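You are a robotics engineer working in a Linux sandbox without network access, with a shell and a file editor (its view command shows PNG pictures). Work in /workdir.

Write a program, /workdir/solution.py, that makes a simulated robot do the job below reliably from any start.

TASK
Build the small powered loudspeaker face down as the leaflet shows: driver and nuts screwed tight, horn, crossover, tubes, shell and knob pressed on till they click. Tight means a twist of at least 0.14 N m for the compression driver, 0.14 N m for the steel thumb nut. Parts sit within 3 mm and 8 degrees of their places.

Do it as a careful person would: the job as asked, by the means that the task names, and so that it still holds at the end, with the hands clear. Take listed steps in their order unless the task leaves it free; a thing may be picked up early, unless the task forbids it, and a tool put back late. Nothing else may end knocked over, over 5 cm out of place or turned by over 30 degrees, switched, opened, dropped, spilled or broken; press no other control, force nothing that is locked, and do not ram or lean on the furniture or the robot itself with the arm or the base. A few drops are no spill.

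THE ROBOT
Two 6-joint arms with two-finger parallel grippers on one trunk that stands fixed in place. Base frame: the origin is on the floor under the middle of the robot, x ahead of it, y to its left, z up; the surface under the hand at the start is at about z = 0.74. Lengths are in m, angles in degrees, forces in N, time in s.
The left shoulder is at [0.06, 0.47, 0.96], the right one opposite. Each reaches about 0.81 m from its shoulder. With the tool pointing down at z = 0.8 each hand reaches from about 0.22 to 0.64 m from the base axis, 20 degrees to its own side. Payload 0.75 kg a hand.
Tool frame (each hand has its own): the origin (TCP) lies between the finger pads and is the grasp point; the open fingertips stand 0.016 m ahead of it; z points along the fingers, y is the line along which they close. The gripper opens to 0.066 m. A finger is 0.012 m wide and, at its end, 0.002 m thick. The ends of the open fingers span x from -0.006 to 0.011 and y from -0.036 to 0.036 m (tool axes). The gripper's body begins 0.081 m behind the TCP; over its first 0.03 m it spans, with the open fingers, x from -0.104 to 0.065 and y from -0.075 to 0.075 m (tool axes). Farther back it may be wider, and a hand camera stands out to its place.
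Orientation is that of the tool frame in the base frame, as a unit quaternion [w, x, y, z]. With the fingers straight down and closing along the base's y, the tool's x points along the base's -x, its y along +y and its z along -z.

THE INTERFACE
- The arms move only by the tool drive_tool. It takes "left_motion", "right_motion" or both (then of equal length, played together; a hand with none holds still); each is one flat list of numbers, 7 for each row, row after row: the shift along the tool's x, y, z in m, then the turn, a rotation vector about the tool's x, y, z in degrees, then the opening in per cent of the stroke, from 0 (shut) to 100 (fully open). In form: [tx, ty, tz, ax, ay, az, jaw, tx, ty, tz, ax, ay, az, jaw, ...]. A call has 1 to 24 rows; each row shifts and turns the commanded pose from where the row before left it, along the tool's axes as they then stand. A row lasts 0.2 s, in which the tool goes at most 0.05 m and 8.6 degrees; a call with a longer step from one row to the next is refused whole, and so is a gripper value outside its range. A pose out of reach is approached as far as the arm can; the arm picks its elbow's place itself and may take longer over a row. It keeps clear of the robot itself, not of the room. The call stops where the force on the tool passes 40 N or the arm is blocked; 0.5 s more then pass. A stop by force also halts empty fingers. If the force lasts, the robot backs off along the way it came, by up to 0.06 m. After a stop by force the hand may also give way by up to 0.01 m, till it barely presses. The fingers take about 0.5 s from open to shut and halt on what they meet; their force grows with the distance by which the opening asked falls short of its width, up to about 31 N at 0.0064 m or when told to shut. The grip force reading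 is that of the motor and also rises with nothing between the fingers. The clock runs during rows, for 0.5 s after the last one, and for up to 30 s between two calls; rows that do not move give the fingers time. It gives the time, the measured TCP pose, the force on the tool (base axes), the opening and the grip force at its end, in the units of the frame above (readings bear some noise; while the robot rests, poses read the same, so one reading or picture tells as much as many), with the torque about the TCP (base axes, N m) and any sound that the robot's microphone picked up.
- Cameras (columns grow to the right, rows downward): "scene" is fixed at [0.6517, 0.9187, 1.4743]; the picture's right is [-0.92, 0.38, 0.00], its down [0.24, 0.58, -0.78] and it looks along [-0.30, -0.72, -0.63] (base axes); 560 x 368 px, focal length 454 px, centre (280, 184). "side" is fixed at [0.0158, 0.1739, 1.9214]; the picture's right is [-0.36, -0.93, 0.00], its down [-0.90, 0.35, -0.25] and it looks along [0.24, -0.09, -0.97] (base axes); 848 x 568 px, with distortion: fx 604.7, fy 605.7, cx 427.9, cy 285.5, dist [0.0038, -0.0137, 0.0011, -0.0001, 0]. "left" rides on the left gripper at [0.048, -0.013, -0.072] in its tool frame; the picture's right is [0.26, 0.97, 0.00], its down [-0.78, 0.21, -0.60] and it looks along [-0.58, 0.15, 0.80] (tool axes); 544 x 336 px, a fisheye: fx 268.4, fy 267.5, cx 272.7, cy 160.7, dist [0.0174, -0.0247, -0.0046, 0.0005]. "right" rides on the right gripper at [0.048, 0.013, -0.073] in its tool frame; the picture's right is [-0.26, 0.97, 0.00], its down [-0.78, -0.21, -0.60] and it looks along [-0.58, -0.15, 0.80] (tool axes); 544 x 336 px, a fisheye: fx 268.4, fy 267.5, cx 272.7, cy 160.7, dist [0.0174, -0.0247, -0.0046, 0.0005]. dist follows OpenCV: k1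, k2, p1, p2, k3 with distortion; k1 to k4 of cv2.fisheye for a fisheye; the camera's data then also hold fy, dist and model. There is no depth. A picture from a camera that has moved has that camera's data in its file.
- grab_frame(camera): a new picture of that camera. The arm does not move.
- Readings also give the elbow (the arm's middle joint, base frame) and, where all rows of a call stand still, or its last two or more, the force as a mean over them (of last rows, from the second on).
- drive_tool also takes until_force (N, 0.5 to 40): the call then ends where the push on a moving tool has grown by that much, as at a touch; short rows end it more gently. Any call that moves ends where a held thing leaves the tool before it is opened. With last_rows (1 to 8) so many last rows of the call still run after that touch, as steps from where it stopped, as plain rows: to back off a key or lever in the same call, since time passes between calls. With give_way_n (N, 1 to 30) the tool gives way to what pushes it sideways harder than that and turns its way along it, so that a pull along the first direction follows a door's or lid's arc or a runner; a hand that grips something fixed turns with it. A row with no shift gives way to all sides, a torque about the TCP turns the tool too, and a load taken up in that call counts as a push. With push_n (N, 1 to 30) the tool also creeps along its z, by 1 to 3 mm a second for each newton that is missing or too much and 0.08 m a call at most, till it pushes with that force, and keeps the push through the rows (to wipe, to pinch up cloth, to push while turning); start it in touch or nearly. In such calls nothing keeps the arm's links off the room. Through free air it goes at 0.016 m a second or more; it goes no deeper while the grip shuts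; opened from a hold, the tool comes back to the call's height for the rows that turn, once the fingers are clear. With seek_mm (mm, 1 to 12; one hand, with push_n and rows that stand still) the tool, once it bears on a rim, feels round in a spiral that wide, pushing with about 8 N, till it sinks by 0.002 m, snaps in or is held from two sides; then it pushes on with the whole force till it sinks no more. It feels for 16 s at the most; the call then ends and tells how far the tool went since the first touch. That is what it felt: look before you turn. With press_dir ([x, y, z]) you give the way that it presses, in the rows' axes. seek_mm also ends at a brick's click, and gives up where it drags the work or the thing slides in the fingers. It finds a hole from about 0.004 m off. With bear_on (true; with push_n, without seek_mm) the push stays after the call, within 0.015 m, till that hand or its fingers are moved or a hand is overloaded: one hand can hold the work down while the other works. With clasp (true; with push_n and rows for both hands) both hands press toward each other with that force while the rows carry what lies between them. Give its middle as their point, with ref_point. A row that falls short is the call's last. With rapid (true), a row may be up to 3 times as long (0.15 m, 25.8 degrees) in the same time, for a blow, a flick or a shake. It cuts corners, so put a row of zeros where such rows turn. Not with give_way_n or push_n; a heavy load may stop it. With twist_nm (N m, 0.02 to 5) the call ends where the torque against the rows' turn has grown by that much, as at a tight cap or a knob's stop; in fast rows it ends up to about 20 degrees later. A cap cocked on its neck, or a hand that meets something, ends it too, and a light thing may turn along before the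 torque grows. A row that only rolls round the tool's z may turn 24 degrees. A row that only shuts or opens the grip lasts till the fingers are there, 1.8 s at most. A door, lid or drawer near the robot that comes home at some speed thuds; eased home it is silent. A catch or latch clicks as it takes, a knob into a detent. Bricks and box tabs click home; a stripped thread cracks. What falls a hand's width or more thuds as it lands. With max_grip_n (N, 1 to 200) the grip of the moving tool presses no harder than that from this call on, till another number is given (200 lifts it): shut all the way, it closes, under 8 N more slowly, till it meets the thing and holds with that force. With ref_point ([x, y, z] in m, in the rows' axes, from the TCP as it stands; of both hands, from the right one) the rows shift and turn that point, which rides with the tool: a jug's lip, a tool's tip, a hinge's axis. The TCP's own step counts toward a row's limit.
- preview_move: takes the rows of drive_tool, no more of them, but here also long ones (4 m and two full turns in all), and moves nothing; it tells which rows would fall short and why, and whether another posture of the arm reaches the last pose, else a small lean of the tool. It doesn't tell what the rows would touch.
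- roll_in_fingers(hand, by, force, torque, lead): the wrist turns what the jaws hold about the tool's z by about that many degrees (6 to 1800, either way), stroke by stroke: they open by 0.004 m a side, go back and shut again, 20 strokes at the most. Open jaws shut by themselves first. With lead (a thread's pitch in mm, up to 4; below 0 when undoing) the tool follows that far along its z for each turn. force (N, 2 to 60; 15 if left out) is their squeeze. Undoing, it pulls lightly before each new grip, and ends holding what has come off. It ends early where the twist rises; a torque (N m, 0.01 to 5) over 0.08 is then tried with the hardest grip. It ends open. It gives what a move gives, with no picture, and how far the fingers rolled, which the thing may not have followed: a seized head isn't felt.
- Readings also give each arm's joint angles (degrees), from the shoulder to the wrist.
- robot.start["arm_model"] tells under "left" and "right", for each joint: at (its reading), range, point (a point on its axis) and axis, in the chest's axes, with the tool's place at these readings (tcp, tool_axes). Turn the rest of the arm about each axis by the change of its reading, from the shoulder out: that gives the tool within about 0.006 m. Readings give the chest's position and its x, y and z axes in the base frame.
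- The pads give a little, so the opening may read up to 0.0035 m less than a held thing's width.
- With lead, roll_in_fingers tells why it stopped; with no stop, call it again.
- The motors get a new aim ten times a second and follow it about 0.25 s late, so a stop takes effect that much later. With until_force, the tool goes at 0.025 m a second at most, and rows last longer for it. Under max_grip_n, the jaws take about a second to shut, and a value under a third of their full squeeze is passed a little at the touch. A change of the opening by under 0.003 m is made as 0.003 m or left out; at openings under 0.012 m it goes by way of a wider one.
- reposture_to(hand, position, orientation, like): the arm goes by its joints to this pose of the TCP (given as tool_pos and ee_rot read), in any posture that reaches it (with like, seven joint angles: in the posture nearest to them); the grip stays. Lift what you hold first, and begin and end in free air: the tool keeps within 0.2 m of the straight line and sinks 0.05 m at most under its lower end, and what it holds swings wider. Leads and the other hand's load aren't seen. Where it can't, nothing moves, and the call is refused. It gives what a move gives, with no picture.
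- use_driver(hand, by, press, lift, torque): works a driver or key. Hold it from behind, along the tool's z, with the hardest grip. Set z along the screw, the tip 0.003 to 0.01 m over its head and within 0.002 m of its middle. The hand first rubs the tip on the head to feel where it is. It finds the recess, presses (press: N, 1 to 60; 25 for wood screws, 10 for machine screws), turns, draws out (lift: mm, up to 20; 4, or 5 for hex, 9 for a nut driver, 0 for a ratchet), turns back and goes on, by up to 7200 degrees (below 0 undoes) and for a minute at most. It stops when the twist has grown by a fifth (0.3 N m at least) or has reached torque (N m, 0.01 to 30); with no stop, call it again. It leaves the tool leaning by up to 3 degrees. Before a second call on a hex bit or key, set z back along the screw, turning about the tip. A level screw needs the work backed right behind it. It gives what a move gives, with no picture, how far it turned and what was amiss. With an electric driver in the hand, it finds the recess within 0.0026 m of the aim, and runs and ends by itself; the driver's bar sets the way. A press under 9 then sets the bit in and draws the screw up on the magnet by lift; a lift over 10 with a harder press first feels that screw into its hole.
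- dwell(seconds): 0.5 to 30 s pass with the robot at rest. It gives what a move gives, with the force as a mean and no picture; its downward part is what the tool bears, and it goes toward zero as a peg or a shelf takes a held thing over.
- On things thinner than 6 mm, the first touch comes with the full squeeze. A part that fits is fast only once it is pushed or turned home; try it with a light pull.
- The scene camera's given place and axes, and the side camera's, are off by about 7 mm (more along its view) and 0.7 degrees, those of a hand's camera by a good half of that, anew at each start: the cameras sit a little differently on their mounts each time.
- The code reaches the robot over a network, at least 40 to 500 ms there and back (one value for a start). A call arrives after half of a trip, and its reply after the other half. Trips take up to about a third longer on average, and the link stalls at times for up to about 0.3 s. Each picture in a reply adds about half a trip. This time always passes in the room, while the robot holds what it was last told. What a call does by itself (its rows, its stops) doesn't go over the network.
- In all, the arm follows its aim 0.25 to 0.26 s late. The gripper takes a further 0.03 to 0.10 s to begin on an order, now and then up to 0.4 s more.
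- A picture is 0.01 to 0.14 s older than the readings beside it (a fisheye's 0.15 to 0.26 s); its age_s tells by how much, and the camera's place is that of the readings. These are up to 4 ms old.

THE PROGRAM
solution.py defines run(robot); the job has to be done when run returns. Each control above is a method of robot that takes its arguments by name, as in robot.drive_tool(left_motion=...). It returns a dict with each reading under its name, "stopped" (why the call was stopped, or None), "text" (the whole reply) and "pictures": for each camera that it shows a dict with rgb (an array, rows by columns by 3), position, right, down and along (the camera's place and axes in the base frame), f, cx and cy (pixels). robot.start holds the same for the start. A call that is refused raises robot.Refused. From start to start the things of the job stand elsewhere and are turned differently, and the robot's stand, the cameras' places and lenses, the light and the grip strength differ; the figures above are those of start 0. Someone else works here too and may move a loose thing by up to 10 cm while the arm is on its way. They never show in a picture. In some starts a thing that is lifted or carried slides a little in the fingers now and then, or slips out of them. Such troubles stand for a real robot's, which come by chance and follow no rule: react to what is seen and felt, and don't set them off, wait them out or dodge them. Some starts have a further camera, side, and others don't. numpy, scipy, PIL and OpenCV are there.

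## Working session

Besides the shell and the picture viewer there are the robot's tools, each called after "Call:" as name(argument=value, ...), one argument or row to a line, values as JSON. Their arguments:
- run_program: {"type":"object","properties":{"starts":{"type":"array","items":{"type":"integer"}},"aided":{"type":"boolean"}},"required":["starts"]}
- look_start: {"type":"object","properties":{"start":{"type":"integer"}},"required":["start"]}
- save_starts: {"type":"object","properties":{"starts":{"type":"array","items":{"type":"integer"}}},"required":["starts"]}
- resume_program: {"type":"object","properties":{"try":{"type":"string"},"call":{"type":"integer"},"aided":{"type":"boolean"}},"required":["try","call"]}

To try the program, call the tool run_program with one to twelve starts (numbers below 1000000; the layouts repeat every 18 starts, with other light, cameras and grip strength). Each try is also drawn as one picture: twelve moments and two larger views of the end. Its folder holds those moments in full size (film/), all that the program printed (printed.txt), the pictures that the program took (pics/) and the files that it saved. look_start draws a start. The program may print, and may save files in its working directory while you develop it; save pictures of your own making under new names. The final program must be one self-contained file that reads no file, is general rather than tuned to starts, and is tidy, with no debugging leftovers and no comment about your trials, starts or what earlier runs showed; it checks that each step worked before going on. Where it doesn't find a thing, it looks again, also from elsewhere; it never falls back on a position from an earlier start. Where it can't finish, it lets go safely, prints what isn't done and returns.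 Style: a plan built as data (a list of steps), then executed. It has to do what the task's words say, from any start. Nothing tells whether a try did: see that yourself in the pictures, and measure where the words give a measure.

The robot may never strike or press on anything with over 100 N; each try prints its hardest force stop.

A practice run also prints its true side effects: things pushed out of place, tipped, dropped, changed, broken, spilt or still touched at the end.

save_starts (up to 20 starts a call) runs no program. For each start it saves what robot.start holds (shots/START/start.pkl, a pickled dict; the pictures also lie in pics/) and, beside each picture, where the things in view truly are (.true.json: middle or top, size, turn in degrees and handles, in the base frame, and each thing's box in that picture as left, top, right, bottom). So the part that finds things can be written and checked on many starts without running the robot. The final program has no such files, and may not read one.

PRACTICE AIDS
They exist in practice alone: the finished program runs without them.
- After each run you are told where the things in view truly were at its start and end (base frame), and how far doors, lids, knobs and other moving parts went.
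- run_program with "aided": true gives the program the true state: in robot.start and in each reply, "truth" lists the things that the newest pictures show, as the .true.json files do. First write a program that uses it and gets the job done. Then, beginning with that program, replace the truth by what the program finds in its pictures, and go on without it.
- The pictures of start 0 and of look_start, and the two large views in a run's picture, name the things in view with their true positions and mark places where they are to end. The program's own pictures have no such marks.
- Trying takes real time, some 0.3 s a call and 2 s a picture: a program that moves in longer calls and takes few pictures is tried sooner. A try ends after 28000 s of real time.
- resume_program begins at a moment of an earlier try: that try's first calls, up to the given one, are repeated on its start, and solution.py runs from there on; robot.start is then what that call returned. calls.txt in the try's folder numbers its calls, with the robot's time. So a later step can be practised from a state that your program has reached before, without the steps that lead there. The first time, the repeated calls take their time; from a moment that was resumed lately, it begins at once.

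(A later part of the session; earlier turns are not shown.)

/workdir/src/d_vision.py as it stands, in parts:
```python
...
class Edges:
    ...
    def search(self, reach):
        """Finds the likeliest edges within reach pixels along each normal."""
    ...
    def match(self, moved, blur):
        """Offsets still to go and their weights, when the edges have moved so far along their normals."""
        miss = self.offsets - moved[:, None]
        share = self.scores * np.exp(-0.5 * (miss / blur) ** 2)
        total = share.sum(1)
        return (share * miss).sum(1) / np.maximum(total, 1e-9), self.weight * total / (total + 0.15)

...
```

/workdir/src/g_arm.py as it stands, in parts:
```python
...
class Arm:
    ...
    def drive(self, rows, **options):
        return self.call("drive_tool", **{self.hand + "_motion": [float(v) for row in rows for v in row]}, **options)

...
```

```bash
cd /workdir; cat > dev/lg.py <<'E'
"""lg.py run from to [width]: compact log"""
import sys,re
run,a,b=sys.argv[1],int(sys.argv[2]),int(sys.argv[3]); W=int(sys.argv[4]) if len(sys.argv)>4 else 220; n=0
for l in open(f'/workdir/runs/{run}/log.txt'):
    m=re.match(r'\s+#(\d+)',l)
    if m: n=int(m.group(1))
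    if a<=n<=b:
        l=l.rstrip().replace('drive_tool ','').replace("'",'').replace('_motion','').replace(', ',',').replace('; the commanded pose is now the measured one','')
        l=re.sub(r' t=[\d.]+| pos=\[[^\]]*\]','',l) if 'P' not in sys.argv else l
        if 'Q' in sys.argv and re.match(r'\s+#\d+ \{(left|right): \d+\} ',l) and 'STOP' not in l and re.search(r'g=[-\d.]+\s*$',l): continue
        print(l.strip()[:W])
E
grep -n "CHECKPOINT" runs/014_start0/log.txt | tr '\n' ' '; python3 dev/lg.py 014_start0 85 215 200 Q
```

```text
18:CHECKPOINT 15 calibrated 92:CHECKPOINT 76 station 126:CHECKPOINT 102 woofer 187:CHECKPOINT 152 first woofer nut 259:CHECKPOINT 212 first woofer nut tight 296:CHECKPOINT 241 second woofer nut 376:CHECKPOINT 308 second woofer nut tight 420:CHECKPOINT 341 crossover 455:CHECKPOINT 366 horn 486:CHECKPOINT 389 compression driver 534:CHECKPOINT 428 compression driver tight #85 {right: 1,max_grip_n: 200} F=[-2.6,-2.5,1.9] M=[0.06,0.3,0.14] w=0.0531 g=30.7
#87 look right 0.2s woof:0.75/466[-0,0,-1,0d tilt 1/1] baff:0.70/291[0,0,-0,-0d] horn:0.79/61[2,-0,1,0d] nut:0.65/22[0,0,-0]
seat right woofer (-68.0,0.0,19.4) yaw 0.0 tilt 0.0
#89 look right 0.2s woof:0.74/466[0,-1,-0,-0d tilt 0/0] baff:0.59/58[-0,-0,-0,-0d] shel:0.74/122[0,3,0,-0d] knob:0.46/7[-1,1,0] nut:0.68/9[0,-0,0] nut:0.53/21[0,0,-0]
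#91 look right 0.3s woof:0.76/466[-1,1,-1,-0d tilt 1/1] baff:0.66/126[0,-0,-0,-0d] shel:0.72/133[0,3,0,-0d] nut:0.68/21[0,0,-0]
#93 look right 0.3s woof:0.74/466[-0,0,-0,-0d tilt 0/0] baff:0.73/187[0,-0,-0,-0d] shel:0.73/135[0,3,0,-0d] nut:0.64/21[0,0,-0]
#96 look right 0.4s woof:0.74/457[0,0,-1,-0d tilt 0/0] baff:0.74/317[1,0,-0,-0d] shel:0.79/155[0,3,0,-0d] nut:0.60/26[0,-0,-0]
entered? [ 0.2 -0.1  5.4 -0.1 -0.2  0.1]
pushed 4 [-0.3  0.4 -0.6  0.1  0.1 -0.1]
#99 look right 0.4s woof:0.74/456[0,0,-1,-0d tilt 0/0] baff:0.71/327[1,-1,-0,-0d] shel:0.80/162[0,3,0,-0d] nut:0.58/26[0,-0,-0]
let_go: held vs anchor [ 0.1  0.  -0.4  0.1  0.1  0.1]
#100 {right: 1,max_grip_n: 200} F=[0.0,-0.8,-0.5] M=[-0.03,-0.01,0.06] w=0.0659 g=0.1
#102 look right 0.2s baff:0.59/310[0,-1,-0,-0d] woof:0.81/324[0,-0,-0,-0d] shel:0.78/196[0,3,0,-0d] nut:0.59/21[0,-0,-0]
seated [ 0.2  0.3  0.4  0.1 -0.1 -0.1]
CHECKPOINT 102 woofer
fit _
carry Leg(left nut tilt 40 from (611.3,49.9,740.0) yaw 173.0 tilt 0.0 to (475.0,240.0,740.0) yaw -75.0 tilt 0.0 cost 12.3 last=False)
#105 look left 0.0s horn:0.91/9[2,-0,1,0d] nut:0.86/40[0,0,-0]
#107 look left 0.0s nut:0.81/49[0,0,-0]
#111 {left: 1,max_grip_n: 200} F=[2.7,-3.1,0.4] M=[0.01,0.01,0.0] w=0.0187 g=31.0
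#113 look left 0.0s nut:0.85/73[1,0,0 tilt 0/1]
lay left (475.0,240.0,740.0) yaw -75.0 tilt 0.0
#115 look left 0.2s nut:0.90/73[0,0,1 tilt 0/0] baff:0.71/168[-0,-1,-0,-0d] woof:0.83/14[-0,0,-0,-0d] shel:0.85/161[-0,3,0,-0d] knob:0.59/34[-1,1,0] nut:0.71/15[0,0,0]
#117 {left: 4,push_n: 2,press_dir: [0.61,-0.03,0.79]} F=[-4.0,2.4,2.7] M=[-0.02,0.09,0.0] w=0.0187 g=31.4
let_go: held vs anchor [ 0.   0.  -0.3 -0.2  0.3  0.2]
#118 {left: 1,max_grip_n: 200} F=[-3.5,2.0,1.7] M=[0.01,0.04,-0.01] w=0.0326 g=0.0
#120 look left 0.2s baff:0.75/308[-0,-0,-0,-0d] woof:0.66/81[-0,0,-0,-0d] shel:0.86/127[-0,3,0,-0d] nut:0.67/49[-1,-0,0] knob:0.71/25[-1,1,0] nut:0.76/14[0,-0,-0]
carry Leg(left nut tilt 8 from (473.4,239.9,740.0) yaw -75.0 tilt 0.0 to (288.5,159.3,763.6) yaw 114.8 tilt 0.1 cost 0.3 last=True)
#122 look left 0.2s shel:0.84/263[-0,3,0,-0d] baff:0.76/322[-0,-0,-0,-0d] woof:0.86/220[-0,0,-0,-0d] nut:0.80/30[-1,0,-0]
#124 look left 0.2s shel:0.76/173[-0,3,0,-0d] baff:0.69/393[-0,-0,-0,-0d] woof:0.88/168[-0,0,-0,-0d] nut:0.76/44[-0,0,-0]
#126 {left: 1,max_grip_n: 200} F=[0.5,-0.2,3.3] M=[-0.02,0.0,0.01] w=0.0195 g=30.7
#128 look left 0.3s nut:0.91/69[0,0,0 tilt 1/0] shel:0.69/220[-0,3,0,-0d] baff:0.71/400[-0,-0,-0,-0d] woof:0.87/151[-0,0,-0,-0d]
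seat left first woofer nut (-118.0,-50.0,23.6) yaw -165.0 tilt 0.0
#131 look left 0.4s nut:0.86/69[-0,1,0 tilt 0/0] baff:0.65/506[0,-1,-0,-0d] woof:0.70/273[-0,0,-0,-0d] shel:0.96/61[-0,3,0,-0d] nut:0.84/35[-0,-0,0]
#133 look left 0.4s nut:0.82/68[-1,1,1 tilt 0/0] baff:0.65/591[0,-1,-0,-0d] woof:0.72/318[-0,0,-1,-0d] shel:0.94/47[-0,3,0,-0d] nut:0.77/44[-0,-0,0]
#135 look left 0.4s nut:0.82/63[-0,0,1 tilt 0/0] baff:0.60/580[0,-1,-0,-0d] woof:0.74/284[-0,0,-1,-0d] shel:0.94/42[-0,3,0,-0d] nut:0.82/45[-0,-0,0]
#137 look left 0.4s nut:0.82/64[-0,1,1 tilt 1/1] baff:0.62/604[0,-1,-0,-0d] woof:0.75/287[-0,0,-1,-0d] shel:0.94/49[-0,3,0,-0d] nut:0.79/45[-0,-0,0] knob:0.60/7[-1,1,0]
#139 look left 0.4s nut:0.82/64[-1,0,1 tilt 1/1] baff:0.62/574[0,-1,-0,-0d] woof:0.73/314[0,0,-1,-0d] shel:0.96/41[-0,3,0,-0d] nut:0.79/45[-0,-0,0]
#141 look left 0.4s nut:0.82/64[-1,1,1 tilt 1/1] baff:0.62/614[0,-1,-0,-0d] woof:0.74/296[0,0,-1,-0d] shel:0.97/46[0,3,0,-0d] nut:0.79/45[-0,-0,0]
#143 look left 0.4s nut:0.82/64[-1,1,1 tilt 1/0] baff:0.60/556[0,-1,-0,-0d] woof:0.73/297[0,0,-1,-0d] shel:0.96/43[0,3,0,-0d] nut:0.78/45[-0,-0,0] tube:0.71/9[-1,0,0]
#146 look left 1.1s nut:0.51/61[-2,2,1 tilt 6/21] baff:0.59/666[-0,0,-0,-0d] woof:0.72/252[-1,0,-1,-0d] shel:0.93/36[0,3,0,-0d] nut:0.81/45[-0,-0,0]
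entered? [ 0.5 -0.4  7.4 -3.3 -5.5  0.5]
pushed 4 [ 1.4 -0.1  5.9  0.1 -0.3 -0.2]
#149 look left 1.0s nut:0.56/61[-2,1,1 tilt 1/13] baff:0.71/740[-1,1,-0,-0d] woof:0.71/254[-1,1,-1,-0d] shel:0.94/27[-0,3,0,-0d] nut:0.85/47[-0,0,0] tube:0.64/16[-1,0,0]
let_go: held vs anchor [ 0.6  0.2  1.   1.2 -0.   0.6]
#150 {left: 1,max_grip_n: 200} F=[0.6,-0.6,0.3] M=[0.03,-0.06,0.01] w=0.0325 g=0.1
#152 look left 0.4s baff:0.83/707[0,-0,-0,-0d] woof:0.78/285[-1,1,-1,-0d] nut:0.81/44[-0,0,-0] shel:0.98/51[0,3,0,-0d] knob:0.81/17[-1,1,0] nut:0.79/36[-0,0,0]
seated [ 0.3 -0.1  5.3 -0.   0.1  0. ]
CHECKPOINT 152 first woofer nut
screw first woofer nut nut
#155 look left 0.2s baff:0.74/213[0,-0,-0,-0d] woof:0.86/135[-1,1,-1,-0d] nut:0.85/29[0,0,-0] shel:0.83/66[0,3,0,-0d] nut:0.69/26[-0,-0,0] nut:0.89/24[0,0,-0]
#157 look left 0.2s baff:0.79/203[0,-0,-0,-0d] woof:0.88/207[-1,1,-1,-0d] nut:0.85/38[0,0,-0] shel:0.85/43[0,3,0,-0d] nut:0.77/36[0,-0,0] nut:0.86/26[0,0,-0]
#159 {left: 1,max_grip_n: 12} F=[0.8,0.3,4.6] M=[0.0,-0.04,0.04] w=0.0203 g=10.9
#160 {left: 17,twist_nm: 0.1} F=[1.6,-0.7,2.1] M=[0.07,-0.03,0.07] w=0.0203 g=10.5
rolled 328.6558842472242 328.6558842472242 0.0280811490417707
#161 {left: 1,max_grip_n: 200} F=[-0.2,-0.7,0.4] M=[0.04,-0.03,0.04] w=0.0293 g=0.0
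#163 look left 0.4s baff:0.78/193[1,-0,-0,-0d] woof:0.87/238[-1,1,-1,-0d] nut:0.75/71[0,-0,0] shel:0.91/28[-0,3,0,-0d] nut:0.77/46[0,-0,0] nut:0.88/26[0,-0,-0]
#166 {left: 1,max_grip_n: 12} F=[-1.6,1.1,1.6] M=[0.0,0.02,0.01] w=0.0194 g=11.0
#167 {left: 17,twist_nm: 0.1} F=[0.3,0.5,0.0] M=[0.08,-0.02,0.03] w=0.0192 g=9.5
rolled 329.3984812950335 658.0543655422578 0.0270911084393249
#168 {left: 1,max_grip_n: 200} F=[-0.7,1.0,0.5] M=[-0.01,0.01,-0.02] w=0.0291 g=0.1
#170 look left 0.4s baff:0.77/201[-0,0,-0,-0d] woof:0.89/249[-0,0,-1,-0d] nut:0.86/54[0,0,0] shel:0.91/30[-0,3,0,-0d] nut:0.76/46[0,-0,0] nut:0.90/26[0,-0,-0]
#173 {left: 1,max_grip_n: 12} F=[-0.4,0.0,2.5] M=[-0.08,-0.03,-0.01] w=0.0197 g=12.0
#174 {left: 17,twist_nm: 0.1} F=[-1.2,2.5,2.6] M=[-0.06,-0.06,0.06] w=0.0189 g=10.0
rolled 329.12636276494277 987.1807283072005 0.026326855689822636
#175 {left: 1,max_grip_n: 200} F=[0.1,0.0,0.3] M=[-0.02,0.02,0.03] w=0.029 g=0.0
#177 look left 0.4s baff:0.79/196[1,-0,-0,-0d] woof:0.88/240[-0,1,-1,-0d] nut:0.76/55[-1,0,-0] shel:0.92/29[-0,3,0,-0d] nut:0.76/46[0,-0,0] nut:0.89/26[0,-0,-0]
#180 {left: 1,max_grip_n: 12} F=[-0.9,-0.4,0.8] M=[-0.08,0.04,-0.03] w=0.0202 g=11.7
#181 {left: 17,twist_nm: 0.1} F=[-3.5,1.3,2.1] M=[-0.03,-0.03,0.08] w=0.0189 g=11.4
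rolled 329.5461797684821 1316.7269080756826 0.025524721275669387
#182 {left: 1,max_grip_n: 200} F=[-0.6,1.2,-0.3] M=[0.01,0.02,0.03] w=0.029 g=0.0
#184 look left 0.4s baff:0.78/198[1,-0,-0,1d] woof:0.89/239[-0,0,-1,-0d] nut:0.78/55[-0,-0,-0] shel:0.90/30[-0,3,0,-0d] nut:0.76/46[0,-0,0] nut:0.89/26[0,-0,-0]
#187 {left: 1,max_grip_n: 12} F=[0.7,2.2,1.8] M=[0.01,-0.02,0.04] w=0.02 g=12.1
#188 {left: 17,twist_nm: 0.1} F=[0.5,-0.7,-0.1] M=[0.04,-0.04,0.03] w=0.0189 g=11.5
rolled 328.55849939978435 1645.2854074754669 0.024828314207926357
#189 {left: 1,max_grip_n: 200} F=[0.4,0.4,0.7] M=[0.0,-0.01,-0.04] w=0.029 g=0.0
#191 look left 0.4s baff:0.78/195[1,0,-0,-0d] woof:0.88/236[0,-0,-1,-0d] nut:0.83/55[0,0,0] shel:0.87/23[-0,3,0,-0d] nut:0.78/46[0,-0,0] nut:0.90/26[0,-0,-0]
#194 {left: 1,max_grip_n: 12} F=[0.0,-0.3,2.6] M=[0.07,0.02,-0.02] w=0.0202 g=10.8
#195 {left: 17,twist_nm: 0.1} F=[-0.8,2.3,-0.1] M=[0.18,-0.03,0.05] w=0.019 g=11.4
rolled 328.9903135001609 1974.2757209756278 0.02415772953215643
#196 {left: 1,max_grip_n: 200} F=[-0.3,-0.3,-1.3] M=[0.0,0.02,0.01] w=0.029 g=0.0
#198 look left 0.4s baff:0.79/197[0,-0,-0,0d] woof:0.87/234[-0,1,-1,0d] nut:0.75/54[-0,-0,0] shel:0.78/31[-0,3,0,-0d] nut:0.76/45[0,0,0] nut:0.86/32[1,-0,-0]
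#201 {left: 1,max_grip_n: 12} F=[-0.5,-0.8,-0.1] M=[-0.07,-0.08,0.01] w=0.02 g=11.9
#202 {left: 17,twist_nm: 0.1} F=[0.6,0.6,-0.1] M=[0.03,0.0,-0.15] w=0.019 g=11.5 STOP stopped in row 15 (left hand): the torque grew by the amount asked
rolled 269.7014916912299 2243.9772126668577 0.023637596767578428
#203 {left: 1,max_grip_n: 200} F=[-0.6,0.3,-0.1] M=[-0.07,0.06,-0.06] w=0.0184 g=30.9
#204 {left: 13,twist_nm: 0.22} F=[-0.8,-0.7,1.3] M=[-0.01,0.08,-0.08] w=0.0186 g=31.1 STOP stopped in row 6 (left hand): the torque grew by the amount asked
tightened 9.112867434731236
#205 {left: 1,max_grip_n: 200} F=[-0.1,0.2,0.9] M=[-0.03,0.02,-0.01] w=0.0294 g=0.0
#206 {left: 1,max_grip_n: 200} F=[-0.2,-0.5,1.6] M=[-0.01,0.06,0.01] w=0.0186 g=31.2
#207 {left: 13,twist_nm: 0.22} F=[-0.4,-0.5,-0.9] M=[0.02,0.05,-0.11] w=0.0186 g=31.2 STOP stopped in row 4 (left hand): the torque grew by the amount asked
tightened 3.34764085531553
#208 {left: 1,max_grip_n: 200} F=[0.2,-0.2,0.4] M=[0.0,0.03,0.0] w=0.0294 g=0.0
#209 {left: 1,max_grip_n: 200} F=[-0.4,-0.4,1.1] M=[0.01,0.06,-0.01] w=0.0186 g=30.9
#210 {left: 1,max_grip_n: 200} F=[0.2,-0.1,-0.2] M=[0.01,0.01,-0.03] w=0.0294 g=0.0
#212 look left 0.3s baff:0.74/577[0,-0,-0,-0d] woof:0.88/300[0,1,-1,-0d] nut:0.69/38[-0,0,-0] cros:0.56/19[0,-1,0,0d] tube:0.42/12[-1,0,0] knob:0.84/20[-1,1,0] nut:0.88/13[0,0,0] driv:0.72/41[0,0,-0] 
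screwed [  -0.3   -0.     0.1   -0.1    0.2 -165. ]
CHECKPOINT 212 first woofer nut tight
fit _
carry Leg(left nut tilt 8 from (233.3,336.9,740.0) yaw 60.0 tilt 0.0 to (402.7,82.3,763.7) yaw -171.2 tilt 0.1 cost 0.3 last=True)
#214 look left 0.1s baff:0.77/188[0,-0,-0,-0d] woof:0.63/14[0,1,-1,-0d] nut:0.84/31[-0,0,-0] nut:0.81/31[0,0,-0] knob:0.82/20[-1,1,0] nut:0.90/26[0,0,0]
```

```bash
cd /workdir; sed -i "s/        print(l.strip()\[:W\])/        if 'look' in l[:14]: l=' '.join(re.findall(r'^\\\\s*#\\\\d+|\\\\w+:[\\\\d.]+\/\\\\d+\\\\[[^\\\\]]*\\\\]',l)[:int(os.environ.get('N',3))+1])\n        print(l.strip()[:W])/; s/^import sys,re/import sys,re,os/" dev/lg.py; N=2 python3 dev/lg.py 014_start0 226 242 200 Q;  python3 dev/lg.py 014_start0 243 308 200 Q | grep -i "rolled\|tight\|STOP\|screwed"; N=3 python3 dev/lg.py 014_start0 309 430 220 Q
```

```text
#226 nut:0.78/65[-0,0,1 tilt 0/0] baff:0.76/676[0,-0,-0,-0d]
#228 nut:0.82/67[-0,-0,0 tilt 1/1] baff:0.75/584[0,-0,-0,-0d]
#230 nut:0.79/67[0,0,-0 tilt 1/1] baff:0.76/707[0,-0,-0,-0d]
#232 nut:0.79/64[-0,-0,0 tilt 0/0] baff:0.78/620[0,-0,-0,-0d]
#235 nut:0.84/65[-0,1,-0 tilt 0/0] baff:0.77/656[0,0,-0,-0d]
entered? [ 0.  -0.4  5.  -0.4  0.4 -0. ]
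pushed 4 [ 0.  -0.3  4.9 -0.1 -0.2  0. ]
#238 nut:0.87/65[-0,1,-0 tilt 0/0] baff:0.78/661[0,0,-0,-0d]
let_go: held vs anchor [ 0.  -0.3 -0.6 -0.1 -0.  -0.1]
#239 {left: 1,max_grip_n: 200} F=[0.7,-0.1,0.0] M=[0.02,-0.01,0.03] w=0.0326 g=0.1
#241 baff:0.76/567[0,0,-0,-0d] woof:0.84/183[-1,0,-1,-0d]
seated [ 0.  -0.1  5.   0.2  0.1  0. ]
CHECKPOINT 241 second woofer nut
screw second woofer nut nut
rolled 319.1170785106349 319.1170785106349 0.027750629712340835
rolled 318.98356613788434 638.1006446485192 0.02707048598813356
rolled 318.93703925441946 957.0376839029386 0.026357511042736603
rolled 318.8167274454617 1275.8544113484004 0.025637021055081182
rolled 318.9548892593239 1594.8093006077243 0.02488627260468303
rolled 318.97807594439956 1913.7873765521238 0.024255595163841757
#291 {left: 16,twist_nm: 0.1} F=[0.0,-1.5,-1.2] M=[0.02,-0.02,0.0] w=0.019 g=11.7 STOP stopped in row 15 (left hand): the torque grew by the amount asked
rolled 275.71772401494906 2189.505100567073 0.023613756377890753
#298 {left: 16,twist_nm: 0.1} F=[1.0,-0.6,0.7] M=[-0.11,0.0,-0.01] w=0.019 g=9.4 STOP stopped in row 2 (left hand): the torque grew by the amount asked
rolled 5.366175550545427 2194.8712761176184 0.023821360033088122
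#300 {left: 13,twist_nm: 0.22} F=[0.4,-1.0,-0.1] M=[0.01,0.09,-0.11] w=0.0186 g=30.8 STOP stopped in row 4 (left hand): the torque grew by the amount asked
tightened 5.049732203315279
#303 {left: 13,twist_nm: 0.22} F=[-0.2,-1.0,0.3] M=[-0.01,0.06,-0.08] w=0.0186 g=30.8 STOP stopped in row 3 (left hand): the torque grew by the amount asked
tightened 1.7180616685916126
screwed [ -0.    0.1   0.3  -0.1   0.1 -90. ]
CHECKPOINT 308 second woofer nut tight
#311 ampl:0.66/40[0,-0,7,-0d] cros:0.68/188[-0,-1,0,-0d] nut:0.80/30[0,-0,0]
#313 ampl:0.67/26[0,-0,7,-0d] cros:0.66/208[-0,-1,0,-0d] driv:0.45/24[0,0,-0]
#315 {right: 1,max_grip_n: 200} F=[0.6,-0.8,0.6] M=[-0.03,-0.04,0.01] w=0.0232 g=30.5
#317 cros:0.61/292[0,1,0,-0d tilt 0/0] ampl:0.67/8[0,-0,7,-0d] driv:0.62/63[-0,-0,-0]
seat right crossover (24.0,0.0,24.8) yaw 0.0 tilt 0.0
#321 cros:0.59/289[0,0,0,-0d tilt 1/1] baff:0.82/413[-0,0,-0,1d] woof:0.75/363[0,1,-1,-0d]
#323 cros:0.62/288[0,-0,0,1d tilt 0/0] baff:0.74/531[-0,-0,-0,1d] woof:0.75/435[0,1,-1,-0d]
#325 cros:0.60/286[-0,-0,0,0d tilt 0/0] baff:0.74/493[-0,0,-0,1d] woof:0.72/440[0,1,-1,-0d]
#327 cros:0.63/287[-0,0,1,0d tilt 0/0] baff:0.75/412[-0,0,-0,1d] woof:0.76/448[0,1,-1,-0d]
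#329 cros:0.60/287[1,1,0,0d tilt 0/0] baff:0.68/501[-0,0,-0,1d] woof:0.73/417[0,1,-1,-0d]
#332 cros:0.62/282[-0,0,1,-0d tilt 0/0] baff:0.58/470[-0,0,-0,1d] woof:0.75/383[-1,0,-1,-0d]
entered? [-0.4  0.3  1.6  0.3  0.4  0.2]
pushed 8 [-0.4  0.4  1.4  0.1  0.  -0.1]
#334 {right: 6} F=[-0.8,-1.3,26.8] M=[0.1,0.05,-0.04] w=0.023 g=31.2  heard: snap
pushed 14 [ 0.1  0.5  0.2  0.  -0.1 -0.1]
pushed 20 [ 0.1  0.4  0.1  0.  -0.1  0.1]
#336 {right: 6} F=[0.3,-0.2,0.8] M=[-0.06,-0.05,-0.02] w=0.0227 g=30.7 STOP stopped in row 4 (right hand): the force on the tool passed its limit at 41 N (the readings are from after the stop) stops so far: 1,the hardest
pushed 26 [ 0.5 -0.7 -2.5 -0.3  0.1  0. ]
#337 {right: 2} F=[-0.1,1.4,-5.4] M=[-0.01,0.03,-0.11] w=0.0227 g=31.1  stops so far: 1,the hardest at 41 N
#338 cros:0.60/276[-0,-0,-0,1d tilt 0/0] baff:0.58/459[-0,0,-0,1d] woof:0.76/360[-1,0,-1,-0d]
let_go: held vs anchor [ 0.  -0.2 -0.2 -0.1  0.4  0.1]
#339 {right: 1,max_grip_n: 200} F=[-0.8,-2.3,0.2] M=[0.04,-0.03,0.0] w=0.0366 g=0.1  stops so far: 1,the hardest at 41 N
#340 {right: 5} F=[1.4,3.9,-1.1] M=[0.0,-0.03,0.03] w=0.0366 g=0.0  stops so far: 1,the hardest at 41 N
#341 baff:0.81/546[0,0,-0,1d] woof:0.74/245[0,0,-1,-0d] cros:0.51/222[0,-0,0,1d]
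seated [ 0.  -0.   0.3 -0.1 -0.1  0. ]
CHECKPOINT 341 crossover
fit _
carry Leg(right horn tilt 0 from (583.8,-314.3,740.2) yaw -164.9 tilt 0.0 to (368.7,-25.3,759.7) yaw 99.5 tilt 0.1 cost 0.0 last=True)
#342 {right: 17} F=[-4.7,-0.8,0.2] M=[-0.01,-0.01,0.02] w=0.0477 g=0.0  stops so far: 1,the hardest at 41 N
#343 ampl:0.80/142[0,-0,7,-0d] baff:0.64/530[0,1,-0,1d] woof:0.64/22[0,0,-1,-0d]
#344 {right: 4} F=[0.3,0.6,0.9] M=[-0.01,-0.02,0.03] w=0.0477 g=0.1  stops so far: 1,the hardest at 41 N
#345 ampl:0.63/84[-0,-0,7,-0d] horn:0.70/366[2,-0,1,0d] baff:0.66/405[0,1,-0,1d]
#346 {right: 5} F=[0.5,-0.1,0.7] M=[-0.04,-0.02,0.0] w=0.0477 g=0.0  stops so far: 1,the hardest at 41 N
#347 {right: 1,max_grip_n: 200} F=[1.5,1.3,7.3] M=[-0.11,0.28,-0.03] w=0.0286 g=31.1  stops so far: 1,the hardest at 41 N
#348 {right: 4} F=[0.0,-0.3,-1.3] M=[0.0,0.0,0.0] w=0.0285 g=31.1  stops so far: 1,the hardest at 41 N
#349 horn:0.74/385[1,-0,1,-0d tilt 0/0] ampl:0.63/99[-0,-0,7,-0d] baff:0.76/326[0,1,-0,1d]
seat right horn (88.0,0.0,19.4) yaw -180.0 tilt 0.0
#350 {right: 22} F=[1.1,0.4,0.4] M=[0.02,0.02,-0.01] w=0.0285 g=30.8  stops so far: 1,the hardest at 41 N
#351 horn:0.53/385[-0,1,0,0d tilt 0/0] baff:0.51/310[0,1,-0,1d] woof:0.80/157[0,0,-1,-0d]
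#352 {right: 4} F=[-0.1,0.3,0.0] M=[-0.06,0.05,-0.03] w=0.0285 g=31.2  stops so far: 1,the hardest at 41 N
#353 horn:0.59/385[1,0,1,1d tilt 0/0] baff:0.60/332[0,1,-0,0d] woof:0.84/107[0,0,-1,-0d]
#354 {right: 3} F=[0.7,-0.8,0.4] M=[-0.07,-0.03,0.04] w=0.0285 g=30.7  stops so far: 1,the hardest at 41 N
#355 horn:0.59/385[-0,1,1,0d tilt 0/0] baff:0.70/357[0,1,-0,0d] woof:0.86/90[0,0,-1,-0d]
#356 {right: 5} F=[0.7,-1.0,4.2] M=[-0.06,0.07,0.03] w=0.0285 g=31.2  stops so far: 1,the hardest at 41 N
#357 {right: 6} F=[-3.3,-4.0,8.3] M=[-0.14,0.16,-0.03] w=0.0285 g=30.5  stops so far: 1,the hardest at 41 N
#358 horn:0.61/384[-0,-0,-0,0d tilt 0/0] baff:0.64/408[-0,0,-0,0d] woof:0.80/75[-1,0,-1,-1d]
entered? [ 0.2 -0.5  1.7  0.1  0.1  0.1]
#359 {right: 6} F=[-0.3,-0.9,16.4] M=[-0.16,0.19,-0.03] w=0.0285 g=30.5  stops so far: 1,the hardest at 41 N
pushed 8 [ 0.2 -0.7  1.4 -0.2  0.   0.2]
#360 {right: 6} F=[-1.0,-2.4,28.8] M=[-0.26,0.12,0.28] w=0.0285 g=31.0  heard: snap | stops so far: 1,the hardest at 41 N
pushed 14 [-0.1 -0.7  0.6 -0.1  0.   0.1]
#361 {right: 6} F=[-2.1,-1.4,1.4] M=[0.2,-0.07,0.03] w=0.0285 g=31.2 STOP stopped in row 5 (right hand): the force on the tool passed its limit at 42 N (the readings are from after the stop) stops so far: 2,the hardest a
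pushed 20 [ 0.1 -0.6  0.7 -0.1  0.   0.2]
#362 {right: 2} F=[0.1,-0.2,-7.0] M=[0.22,-0.09,0.04] w=0.0285 g=30.6  stops so far: 2,the hardest at 42 N
#363 horn:0.61/385[1,-0,-0,1d tilt 0/0] baff:0.65/420[-0,0,-0,0d] woof:0.79/72[-1,0,-1,-0d]
let_go: held vs anchor [-0.  -0.1  0.6  0.2  0.   0.1]
#364 {right: 1,max_grip_n: 200} F=[-0.4,-0.6,-0.5] M=[0.01,-0.02,0.01] w=0.0414 g=0.0  stops so far: 2,the hardest at 42 N
#365 {right: 5} F=[-0.7,-0.4,-1.3] M=[0.05,-0.02,-0.01] w=0.0414 g=0.0  stops so far: 2,the hardest at 42 N
#366 baff:0.66/499[0,1,-0,0d] woof:0.84/129[-1,0,-1,-0d] horn:0.66/269[1,-0,-0,0d]
seated [-0.1  0.2  0.7  0.3  0.1 -0.1]
CHECKPOINT 366 horn
fit _
carry Leg(right driver tilt 0 from (275.7,-227.4,739.8) yaw -90.0 tilt 0.0 to (368.6,-25.2,796.5) yaw -35.7 tilt 0.4 cost 0.0 last=True)
#367 {right: 11} F=[1.8,1.2,-1.5] M=[-0.01,0.02,0.03] w=0.0654 g=0.1  stops so far: 2,the hardest at 42 N
#368 baff:0.79/204[0,1,-0,0d] horn:0.61/16[1,-0,-0,0d] ampl:0.78/183[-0,-0,7,-0d]
#369 {right: 4} F=[-0.1,0.4,0.9] M=[-0.06,0.04,0.01] w=0.0654 g=0.1  stops so far: 2,the hardest at 42 N
#370 baff:0.82/117[0,1,-0,0d] ampl:0.80/177[-0,-0,7,-0d] driv:0.77/162[-1,-0,-0]
#371 {right: 5} F=[0.5,0.7,0.3] M=[-0.01,0.0,-0.02] w=0.0654 g=0.0  stops so far: 2,the hardest at 42 N
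#372 {right: 1,max_grip_n: 200} F=[-0.7,-0.3,4.7] M=[0.18,-0.1,-0.01] w=0.0509 g=30.7  stops so far: 2,the hardest at 42 N
#373 {right: 4} F=[-0.6,-0.3,-3.6] M=[0.04,-0.02,-0.01] w=0.0509 g=30.5  stops so far: 2,the hardest at 42 N
#374 driv:0.62/206[0,-1,-1 tilt 2/0] baff:0.71/111[0,1,-0,0d] ampl:0.80/156[-0,-0,7,-0d]
seat right compression driver (0.0,-0.0,36.0) yaw -135.0 tilt 0.0
#375 {right: 12} F=[-2.6,-4.4,-2.3] M=[-0.02,-0.01,-0.01] w=0.0506 g=30.2  stops so far: 2,the hardest at 42 N
#376 driv:0.58/200[0,0,-0 tilt 1/1] baff:0.60/266[-0,1,-0,0d] woof:0.82/139[-1,1,-1,-0d]
#377 {right: 4} F=[0.3,-0.1,-2.0] M=[-0.05,0.05,0.05] w=0.0506 g=30.2  stops so far: 2,the hardest at 42 N
#378 driv:0.57/199[-0,-0,-1 tilt 1/1] baff:0.54/320[0,1,-0,0d] woof:0.85/104[-1,1,-1,-0d]
#379 {right: 3} F=[1.8,1.7,-3.2] M=[0.01,-0.03,0.01] w=0.0506 g=30.2  stops so far: 2,the hardest at 42 N
#380 driv:0.55/199[-1,0,-1 tilt 0/2] baff:0.56/308[0,1,-0,0d] woof:0.83/125[-1,1,-1,-0d]
#381 {right: 4} F=[1.6,0.2,2.8] M=[-0.06,0.1,0.02] w=0.0506 g=30.0  stops so far: 2,the hardest at 42 N
#382 {right: 6} F=[-3.2,-5.8,-0.8] M=[0.55,0.21,0.05] w=0.0506 g=30.1  stops so far: 2,the hardest at 42 N
#383 driv:0.54/199[-0,0,-1 tilt 2/0] baff:0.56/340[-0,0,-0,0d] woof:0.82/109[0,0,-1,0d]
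entered? [-0.5 -0.7  3.7 -1.2  1.6  0.1]
#384 {right: 6} F=[2.8,2.2,-2.2] M=[0.64,0.53,0.04] w=0.0506 g=30.3  stops so far: 2,the hardest at 42 N
pushed 4 [-0.3 -0.5  3.7 -0.2  0.5 -0.2]
#385 {right: 2} F=[-0.8,-1.5,-1.5] M=[0.05,0.02,0.03] w=0.0506 g=30.7  stops so far: 2,the hardest at 42 N
#386 driv:0.55/199[-0,-0,-1 tilt 1/1] baff:0.57/309[0,0,-0,0d] woof:0.81/107[1,0,-1,0d]
let_go: held vs anchor [-0.  -0.8 -1.2  0.8 -0.7 -0. ]
#387 {right: 1,max_grip_n: 200} F=[0.0,0.3,0.2] M=[-0.01,0.04,0.03] w=0.0637 g=0.0  stops so far: 2,the hardest at 42 N
#388 {right: 5} F=[0.8,-0.5,-1.1] M=[0.02,-0.01,-0.03] w=0.0637 g=0.2  stops so far: 2,the hardest at 42 N
#389 baff:0.67/388[0,0,-0,0d] woof:0.87/123[1,0,-1,0d] horn:0.67/74[0,0,-0,0d]
seated [ 0.1 -0.4  4.   0.7 -0.6 -0. ]
CHECKPOINT 389 compression driver
screw compression driver driver
#390 {right: 24} F=[-0.5,-0.1,-0.2] M=[-0.02,0.04,-0.01] w=0.0595 g=0.0  stops so far: 2,the hardest at 42 N
#391 {right: 10} F=[-2.2,-2.4,0.1] M=[0.08,-0.03,-0.06] w=0.0595 g=0.1  stops so far: 2,the hardest at 42 N
#392 baff:0.61/335[-0,0,-0,0d] woof:0.75/174[1,-0,-1,0d] horn:0.28/75[0,0,-0,0d]
#393 {right: 4} F=[0.6,-0.1,1.2] M=[-0.03,-0.01,-0.01] w=0.0595 g=0.0  stops so far: 2,the hardest at 42 N
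#394 baff:0.51/376[-0,0,-0,0d] woof:0.77/214[1,-0,-1,0d] horn:0.26/102[0,0,-0,0d]
#395 {right: 5} F=[-0.2,0.7,1.7] M=[-0.05,-0.01,0.0] w=0.0595 g=0.0  stops so far: 2,the hardest at 42 N
#396 {right: 1,max_grip_n: 12} F=[-0.2,0.7,4.5] M=[-0.09,0.0,0.03] w=0.0509 g=9.7  stops so far: 2,the hardest at 42 N
#397 {right: 17,twist_nm: 0.1} F=[-2.6,-3.3,3.7] M=[0.09,0.11,0.06] w=0.0509 g=10.3  stops so far: 2,the hardest at 42 N
rolled 329.12562988326835 329.12562988326835 0.03890956687777842
#398 {right: 1,max_grip_n: 200} F=[-0.5,0.6,-0.1] M=[0.03,0.01,0.02] w=0.0598 g=0.0  stops so far: 2,the hardest at 42 N
#399 {right: 15} F=[0.8,0.8,1.1] M=[-0.01,0.05,-0.05] w=0.0598 g=0.1  stops so far: 2,the hardest at 42 N
#400 baff:0.43/343[-0,1,-0,-0d] woof:0.81/166[-0,1,-1,0d] horn:0.35/138[0,1,-0,-0d]
#401 {right: 2} F=[1.5,3.8,-0.7] M=[-0.02,-0.01,-0.06] w=0.0598 g=0.1  stops so far: 2,the hardest at 42 N
#402 {right: 2} F=[-1.0,-3.2,1.0] M=[-0.05,0.0,-0.03] w=0.0598 g=0.1  stops so far: 2,the hardest at 42 N
#403 {right: 1,max_grip_n: 12} F=[-3.1,-4.0,-0.1] M=[0.0,0.03,0.02] w=0.0515 g=11.4  stops so far: 2,the hardest at 42 N
#404 {right: 17,twist_nm: 0.1} F=[-2.9,-3.5,0.5] M=[0.12,0.02,0.03] w=0.0515 g=11.4  stops so far: 2,the hardest at 42 N
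rolled 329.2584874852786 658.3841173685469 0.03732864302933155
#405 {right: 1,max_grip_n: 200} F=[0.9,0.4,-0.1] M=[0.02,0.03,0.0] w=0.0595 g=0.1  stops so far: 2,the hardest at 42 N
#406 {right: 15} F=[-0.7,-1.7,0.9] M=[0.02,-0.05,-0.02] w=0.0595 g=0.1  stops so far: 2,the hardest at 42 N
#407 baff:0.43/375[0,-0,-0,0d] woof:0.77/186[0,1,-1,0d] horn:0.26/148[1,0,-0,0d]
#408 {right: 2} F=[2.6,3.5,-0.7] M=[0.02,0.05,-0.01] w=0.0595 g=0.0  stops so far: 2,the hardest at 42 N
#409 {right: 2} F=[-0.4,-0.9,0.4] M=[-0.03,0.0,0.03] w=0.0595 g=0.0  stops so far: 2,the hardest at 42 N
#410 {right: 1,max_grip_n: 12} F=[-1.2,-2.0,0.8] M=[-0.08,-0.01,0.04] w=0.0514 g=10.8  stops so far: 2,the hardest at 42 N
#411 {right: 17,twist_nm: 0.1} F=[-0.3,-0.6,-0.1] M=[-0.08,-0.2,0.03] w=0.0514 g=11.1  stops so far: 2,the hardest at 42 N
rolled 328.7831908940236 987.1673082625705 0.035991795636207975
#412 {right: 1,max_grip_n: 200} F=[0.8,-0.4,0.0] M=[-0.04,0.0,0.02] w=0.0603 g=0.2  stops so far: 2,the hardest at 42 N
#413 {right: 15} F=[0.7,0.5,0.1] M=[0.0,0.05,0.01] w=0.0603 g=0.0  stops so far: 2,the hardest at 42 N
#414 baff:0.43/384[0,-0,-0,-0d] woof:0.79/190[0,1,-1,0d] horn:0.33/147[1,-0,-0,-0d]
#415 {right: 2} F=[-0.4,-1.0,-0.7] M=[0.03,-0.02,-0.03] w=0.0603 g=0.2  stops so far: 2,the hardest at 42 N
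#416 {right: 2} F=[0.7,-0.5,0.1] M=[-0.06,-0.01,0.04] w=0.0603 g=0.0  stops so far: 2,the hardest at 42 N
#417 {right: 1,max_grip_n: 12} F=[1.4,-0.3,-0.3] M=[-0.02,-0.11,0.02] w=0.0512 g=12.5  stops so far: 2,the hardest at 42 N
#418 {right: 17,twist_nm: 0.1} F=[0.7,2.3,1.8] M=[-0.05,0.11,-0.23] w=0.0515 g=12.8 STOP stopped in row 7 (right hand): the torque grew by the amount asked stops so far: 2,the hardest at 42 N
rolled 99.82386011969567 1086.991168382266 0.03534558803178769
#419 {right: 1,max_grip_n: 200} F=[-1.3,-0.3,-0.4] M=[0.01,0.09,-0.24] w=0.0512 g=29.6  stops so far: 2,the hardest at 42 N
#420 {right: 13,twist_nm: 0.22} F=[0.4,0.9,1.5] M=[0.01,0.18,0.03] w=0.0512 g=30.0 STOP stopped in row 5 (right hand): the torque grew by the amount asked stops so far: 2,the hardest at 42 N
tightened 7.2508899278550984
#421 {right: 1,max_grip_n: 200} F=[1.3,0.1,-0.3] M=[0.0,-0.01,-0.01] w=0.0602 g=0.0  stops so far: 2,the hardest at 42 N
#422 {right: 1,max_grip_n: 200} F=[-0.7,-0.3,-0.4] M=[0.03,-0.08,-0.07] w=0.051 g=31.1  stops so far: 2,the hardest at 42 N
#423 {right: 13,twist_nm: 0.22} F=[1.4,1.0,0.1] M=[0.05,0.03,-0.29] w=0.051 g=31.0 STOP stopped in row 4 (right hand): the torque grew by the amount asked stops so far: 2,the hardest at 42 N
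tightened 3.366738114489393
#424 {right: 1,max_grip_n: 200} F=[0.5,1.1,-0.1] M=[0.0,0.05,-0.03] w=0.0602 g=0.1  stops so far: 2,the hardest at 42 N
#425 {right: 1,max_grip_n: 200} F=[-1.2,-0.7,0.4] M=[0.06,-0.06,-0.08] w=0.051 g=30.6  stops so far: 2,the hardest at 42 N
#426 {right: 1,max_grip_n: 200} F=[-0.8,-1.2,-0.7] M=[0.03,0.01,-0.01] w=0.06 g=0.0  stops so far: 2,the hardest at 42 N
#427 {right: 5} F=[0.3,-0.7,-1.2] M=[0.0,-0.02,-0.03] w=0.06 g=0.0  stops so far: 2,the hardest at 42 N
#428 baff:0.66/549[-1,-0,-0,-0d] woof:0.76/233[-0,-1,-1,-0d] horn:0.52/167[0,-0,-0,-0d]
screwed [  -0.2   -0.    -0.6   -0.2    0.1 -135. ]
CHECKPOINT 428 compression driver tight
```

```bash
cd /workdir; sed -i "s/        if 'Q' in sys.argv/        l=re.sub(r'(\\\\| )?stops so far.*','',l)\n        if 'Q' in sys.argv/" dev/lg.py; N=2 python3 dev/lg.py 014_start4 82 110 220 | head -40; echo; python3 dev/lg.py 014_start3 0 400 200 Q | grep -i "carry\|entered\|pushed\|seated\|tight\|STOP\|screwed\|heard"; N=2 python3 dev/lg.py 014_start3 338 400 220 | head -22
```

```text
#82 {right: 4} F=[-2.4,-0.8,1.1] M=[-0.01,0.0,0.0] w=0.0659 g=0.0
#83 woof:0.82/438[0,-2,-0,0d] baff:0.78/290[-0,-0,-0,-0d]
#84 {right: 5} F=[-3.3,-1.6,0.8] M=[0.0,0.01,0.03] w=0.0659 g=0.1
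#85 {right: 1,max_grip_n: 200} F=[-3.1,-3.2,2.1] M=[0.02,-0.03,0.01] w=0.0535 g=32.8
#86 {right: 4} F=[3.0,1.0,-7.9] M=[0.0,-0.08,-0.01] w=0.0535 g=33.1
#87 woof:0.77/408[-0,-1,-1,-0d tilt 1/1] baff:0.70/326[-0,-0,-0,-0d]
seat right woofer (-68.0,-0.0,19.4) yaw 0.0 tilt 0.0
#88 {right: 14} F=[-3.1,-5.2,-4.0] M=[0.04,-0.01,0.0] w=0.0535 g=33.1
#89 woof:0.76/408[-1,-0,-0,-0d tilt 0/0] baff:0.83/63[-0,-0,-0,-0d]
#90 {right: 4} F=[1.0,0.7,-3.9] M=[-0.08,0.03,-0.03] w=0.0535 g=33.2
#91 woof:0.76/408[-1,-0,-1,-0d tilt 0/0] baff:0.71/120[-0,-0,-0,-0d]
#92 {right: 3} F=[-1.7,-4.9,-4.5] M=[-0.02,-0.02,0.02] w=0.0535 g=32.6
#93 woof:0.76/408[-1,-1,-0,-0d tilt 1/0] baff:0.75/106[-0,-0,-0,-0d]
#94 {right: 2} F=[1.3,1.5,-7.9] M=[0.04,-0.01,0.02] w=0.0535 g=32.4
#95 woof:0.77/408[-0,-1,-1,-0d tilt 1/1] baff:0.74/123[-0,-0,-0,-0d]
#96 {right: 2} F=[0.1,-0.8,-4.5] M=[0.04,-0.03,-0.02] w=0.0535 g=32.8
#97 woof:0.77/408[-1,-0,-0,-0d tilt 0/0] baff:0.72/124[-0,-0,-0,-0d]
#98 {right: 5} F=[-2.7,-5.6,-3.5] M=[-0.12,-0.07,-0.05] w=0.0535 g=33.3
#99 {right: 6} F=[-1.8,-2.4,9.1] M=[-0.26,-0.35,-0.19] w=0.0535 g=32.8
#100 woof:0.77/399[-0,-0,-0,0d tilt 0/0] baff:0.78/103[0,-1,-0,-0d]
entered? [-4.2  0.8 18.4  0.1  0.1  0.4]
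#101 {right: 4} F=[4.2,12.5,-6.6] M=[0.13,-0.04,0.11] w=0.0535 g=32.9
#102 woof:0.53/403[-0,-1,1,-0d tilt 3/2] baff:0.69/304[3,6,-0,0d]
#103 {right: 3} F=[4.8,10.6,-9.1] M=[-0.19,0.06,-0.13] w=0.0535 g=33.4
#104 woof:0.62/402[0,-1,1,-0d tilt 1/1] baff:0.68/289[2,6,-0,0d]
#105 {right: 3} F=[2.8,6.3,-11.4] M=[-0.1,0.13,-0.1] w=0.0535 g=32.8
#106 woof:0.66/404[-0,-1,-0,-0d tilt 0/0] baff:0.69/267[-1,2,-0,0d]
#107 {right: 3} F=[-1.6,-0.2,-4.0] M=[-0.01,-0.01,-0.03] w=0.0535 g=33.0 STOP stopped in row 3 (right hand): the arm was blocked
Traceback (most recent call last):
File "solution.py",line 11,in run
t=w.fit(PLAN[i:]); save(w,step.name)
File "/workdir/dev/harness.py",line 87,in wrapped
log(f{_n},.join(brief(v) for v in a)); return _f(self,*a,**k)
~~^^^^^^^^^^^^^
File "/workdir/src/l_worker.py",line 260,in fit
self.seat(leg.arm,step,site)
~~~~~~~~~^^^^^^^^^^^^^^^^^^^^^
File "/workdir/dev/harness.py",line 87,in wrapped
log(f{_n},.join(brief(v) for v in a)); return _f(self,*a,**k)
~~^^^^^^^^^^^^^

carry Leg(left nut tilt 8 from (274.5,83.0,740.0) yaw 138.0 tilt 0.0 to (355.0,225.0,740.0) yaw 120.0 tilt 0.0 cost 5.0 last=False)
carry Leg(left tube tilt 2 from (366.0,70.2,752.9) yaw -27.3 tilt 90.0 to (380.0,520.4,753.0) yaw 150.0 tilt 90.0 cost 12.0 last=False)
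carry Leg(right woofer tilt 24 from (578.8,-210.2,739.9) yaw -84.9 tilt 0.0 to (398.4,84.2,759.4) yaw -73.2 tilt 0.1 cost 3.0 last=True)
entered? [ 0.1 -1.2  6.4 -0.3  0.4 -0.3]
pushed 4 [-0.4 -1.1 -0.5 -0.2 -0.2  0. ]
seated [-0.3 -0.8  0.4  0.1 -0.  -0.3]
carry Leg(left nut tilt 8 from (354.4,225.2,739.8) yaw 120.0 tilt 0.0 to (335.5,116.0,763.7) yaw -27.8 tilt 0.0 cost 0.3 last=True)
entered? [-1.8  1.3  6.3  2.5  2.1 -0.2]
pushed 4 [-1.5  1.   5.4  0.2  0.3 -0.1]
seated [-0.4  0.5  4.8 -0.4 -0.3  0. ]
#166 {left: 17,twist_nm: 0.1} F=[0.3,-0.2,-0.1] M=[0.0,0.0,-0.11] w=0.0191 g=9.8 STOP stopped in row 16 (left hand): the torque grew by the amount asked
#171 {left: 17,twist_nm: 0.1} F=[1.4,-3.0,0.4] M=[0.0,0.01,-0.06] w=0.0179 g=6.8 STOP stopped in row 4 (left hand): the torque grew by the amount asked
#172 {left: 1,max_grip_n: 200} F=[-0.7,-1.5,-1.1] M=[-0.04,-0.01,-0.04] w=0.0 g=26.2 STOP stopped in row 1 (left hand): the held thing left the tool
tightened 23.91714007066951
tightened 23.329953836865222
screwed [-0.5 -0.2 -2.  -0.4 -0.3 45. ]
CHECKPOINT 200 first woofer nut tight
carry Leg(left nut tilt 24 from (308.2,-106.9,739.9) yaw 106.0 tilt 0.0 to (465.8,57.6,763.8) yaw 155.6 tilt 0.0 cost 2.2 last=True)
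entered? [ 0.7 -0.3  5.   0.1  0.2  0. ]
pushed 4 [ 0.8 -0.4  5.  -0.1 -0.4  0.1]
seated [ 0.4 -0.2  4.8  0.1  0.2  0. ]
#278 {left: 17,twist_nm: 0.1} F=[-0.3,1.4,0.3] M=[-0.01,0.04,-0.02] w=0.0183 g=7.4 STOP stopped in row 16 (left hand): the torque grew by the amount asked
#285 {left: 17,twist_nm: 0.1} F=[-0.2,1.4,-0.4] M=[-0.02,0.0,-0.04] w=0.0 g=25.9 STOP stopped in row 7 (left hand): the held thing left the tool
tightened 23.66533330969742
tightened 23.848896432982368
screwed [  -0.3    0.1   -1.7   -0.4   -0.4 -135. ]
CHECKPOINT 314 second woofer nut tight
carry Leg(right crossover tilt 24 from (406.2,-502.3,740.0) yaw -120.4 tilt 0.0 to (413.1,59.5,765.1) yaw 108.5 tilt 0.0 cost 2.3 last=True)
entered? [ 0.6 -0.5  1.3 -0.1  0.   0.2]
pushed 8 [ 0.7 -0.3  1.2  0.1 -0.4 -0.2]
#335 {right: 6} F=[-0.3,1.8,22.1] M=[0.26,-0.04,-0.05] w=0.0226 g=33.1  heard: snap
pushed 14 [ 0.5  0.2  0.1 -0.  -0.1 -0.1]
pushed 20 [ 0.8  0.2 -0.2 -0.3  0.1  0.1]
#337 {right: 6} F=[-0.1,-2.2,-2.0] M=[0.19,-0.12,0.01] w=0.0226 g=32.9 STOP stopped in row 3 (right hand): the force on the tool passed its limit at 40 N (the readings are from after the stop)
pushed 26 [-0.6  2.  -1.8  0.1  0.1 -0. ]
seated [ 0.1  0.1  0.4  0.1 -0.1 -0.1]
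carry Leg(right horn tilt 16 from (447.4,-199.3,740.0) yaw -80.0 tilt 0.0 to (432.2,-1.8,759.7) yaw -70.3 tilt 0.0 cost 0.9 last=True)
#352 {right: 11} F=[-1.9,-2.6,-0.5] M=[0.01,-0.02,0.05] w=0.0 g=24.4 STOP stopped in row 4 (right hand): the held thing left the tool
raise Trouble(f"the arm was stopped: {reply[stopped]}")
lib.Trouble: the arm was stopped: stopped in row 4 (right hand): the held thing left the tool
#338 {right: 2} F=[-0.8,-2.6,-5.1] M=[0.13,-0.08,-0.07] w=0.0226 g=33.6
#339 cros:0.62/262[-1,1,-0,1d tilt 0/0] baff:0.74/515[-0,0,-0,1d]
let_go: held vs anchor [ 0.2  0.1 -0.3  0.1 -0.2 -0.1]
#340 {right: 1,max_grip_n: 200} F=[-0.8,-0.7,-0.6] M=[0.01,0.02,-0.04] w=0.0367 g=0.1
#341 {right: 5} F=[2.1,4.8,-0.9] M=[0.05,-0.02,0.01] w=0.0367 g=0.0
#342 baff:0.79/410[-0,0,-0,1d] woof:0.77/311[-1,0,-1,-0d]
seated [ 0.1  0.1  0.4  0.1 -0.1 -0.1]
CHECKPOINT 342 crossover
fit _
carry Leg(right horn tilt 16 from (447.4,-199.3,740.0) yaw -80.0 tilt 0.0 to (432.2,-1.8,759.7) yaw -70.3 tilt 0.0 cost 0.9 last=True)
#343 {right: 24} F=[2.7,2.1,-0.9] M=[-0.04,0.0,0.04] w=0.0476 g=0.1
#344 {right: 10} F=[3.0,1.3,-1.2] M=[-0.02,0.02,0.0] w=0.0476 g=0.0
#345 baff:0.65/415[-0,0,0,1d] woof:0.75/13[-1,0,-1,-0d]
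#346 {right: 4} F=[-2.2,-1.8,0.8] M=[-0.04,0.0,0.0] w=0.0476 g=0.1
#347 baff:0.62/333[-0,0,-0,1d] cros:0.19/19[-0,1,0,1d]
#348 {right: 5} F=[-2.9,-1.4,0.7] M=[0.0,0.04,0.01] w=0.0476 g=0.0
#349 {right: 1,max_grip_n: 200} F=[-0.7,-0.7,0.0] M=[-0.01,0.08,0.0] w=0.0289 g=32.4
#350 {right: 4} F=[-1.7,0.2,-1.6] M=[0.03,0.02,0.0] w=0.0289 g=32.9
#351 horn:0.72/359[-0,-0,0,-0d tilt 1/1] baff:0.70/393[-0,0,-0,1d]
seat right horn (88.0,0.0,19.4) yaw 0.0 tilt 0.0
#352 {right: 11} F=[-1.9,-2.6,-0.5] M=[0.01,-0.02,0.05] w=0.0 g=24.4 STOP stopped in row 4 (right hand): the held thing left the tool
Traceback (most recent call last):
```

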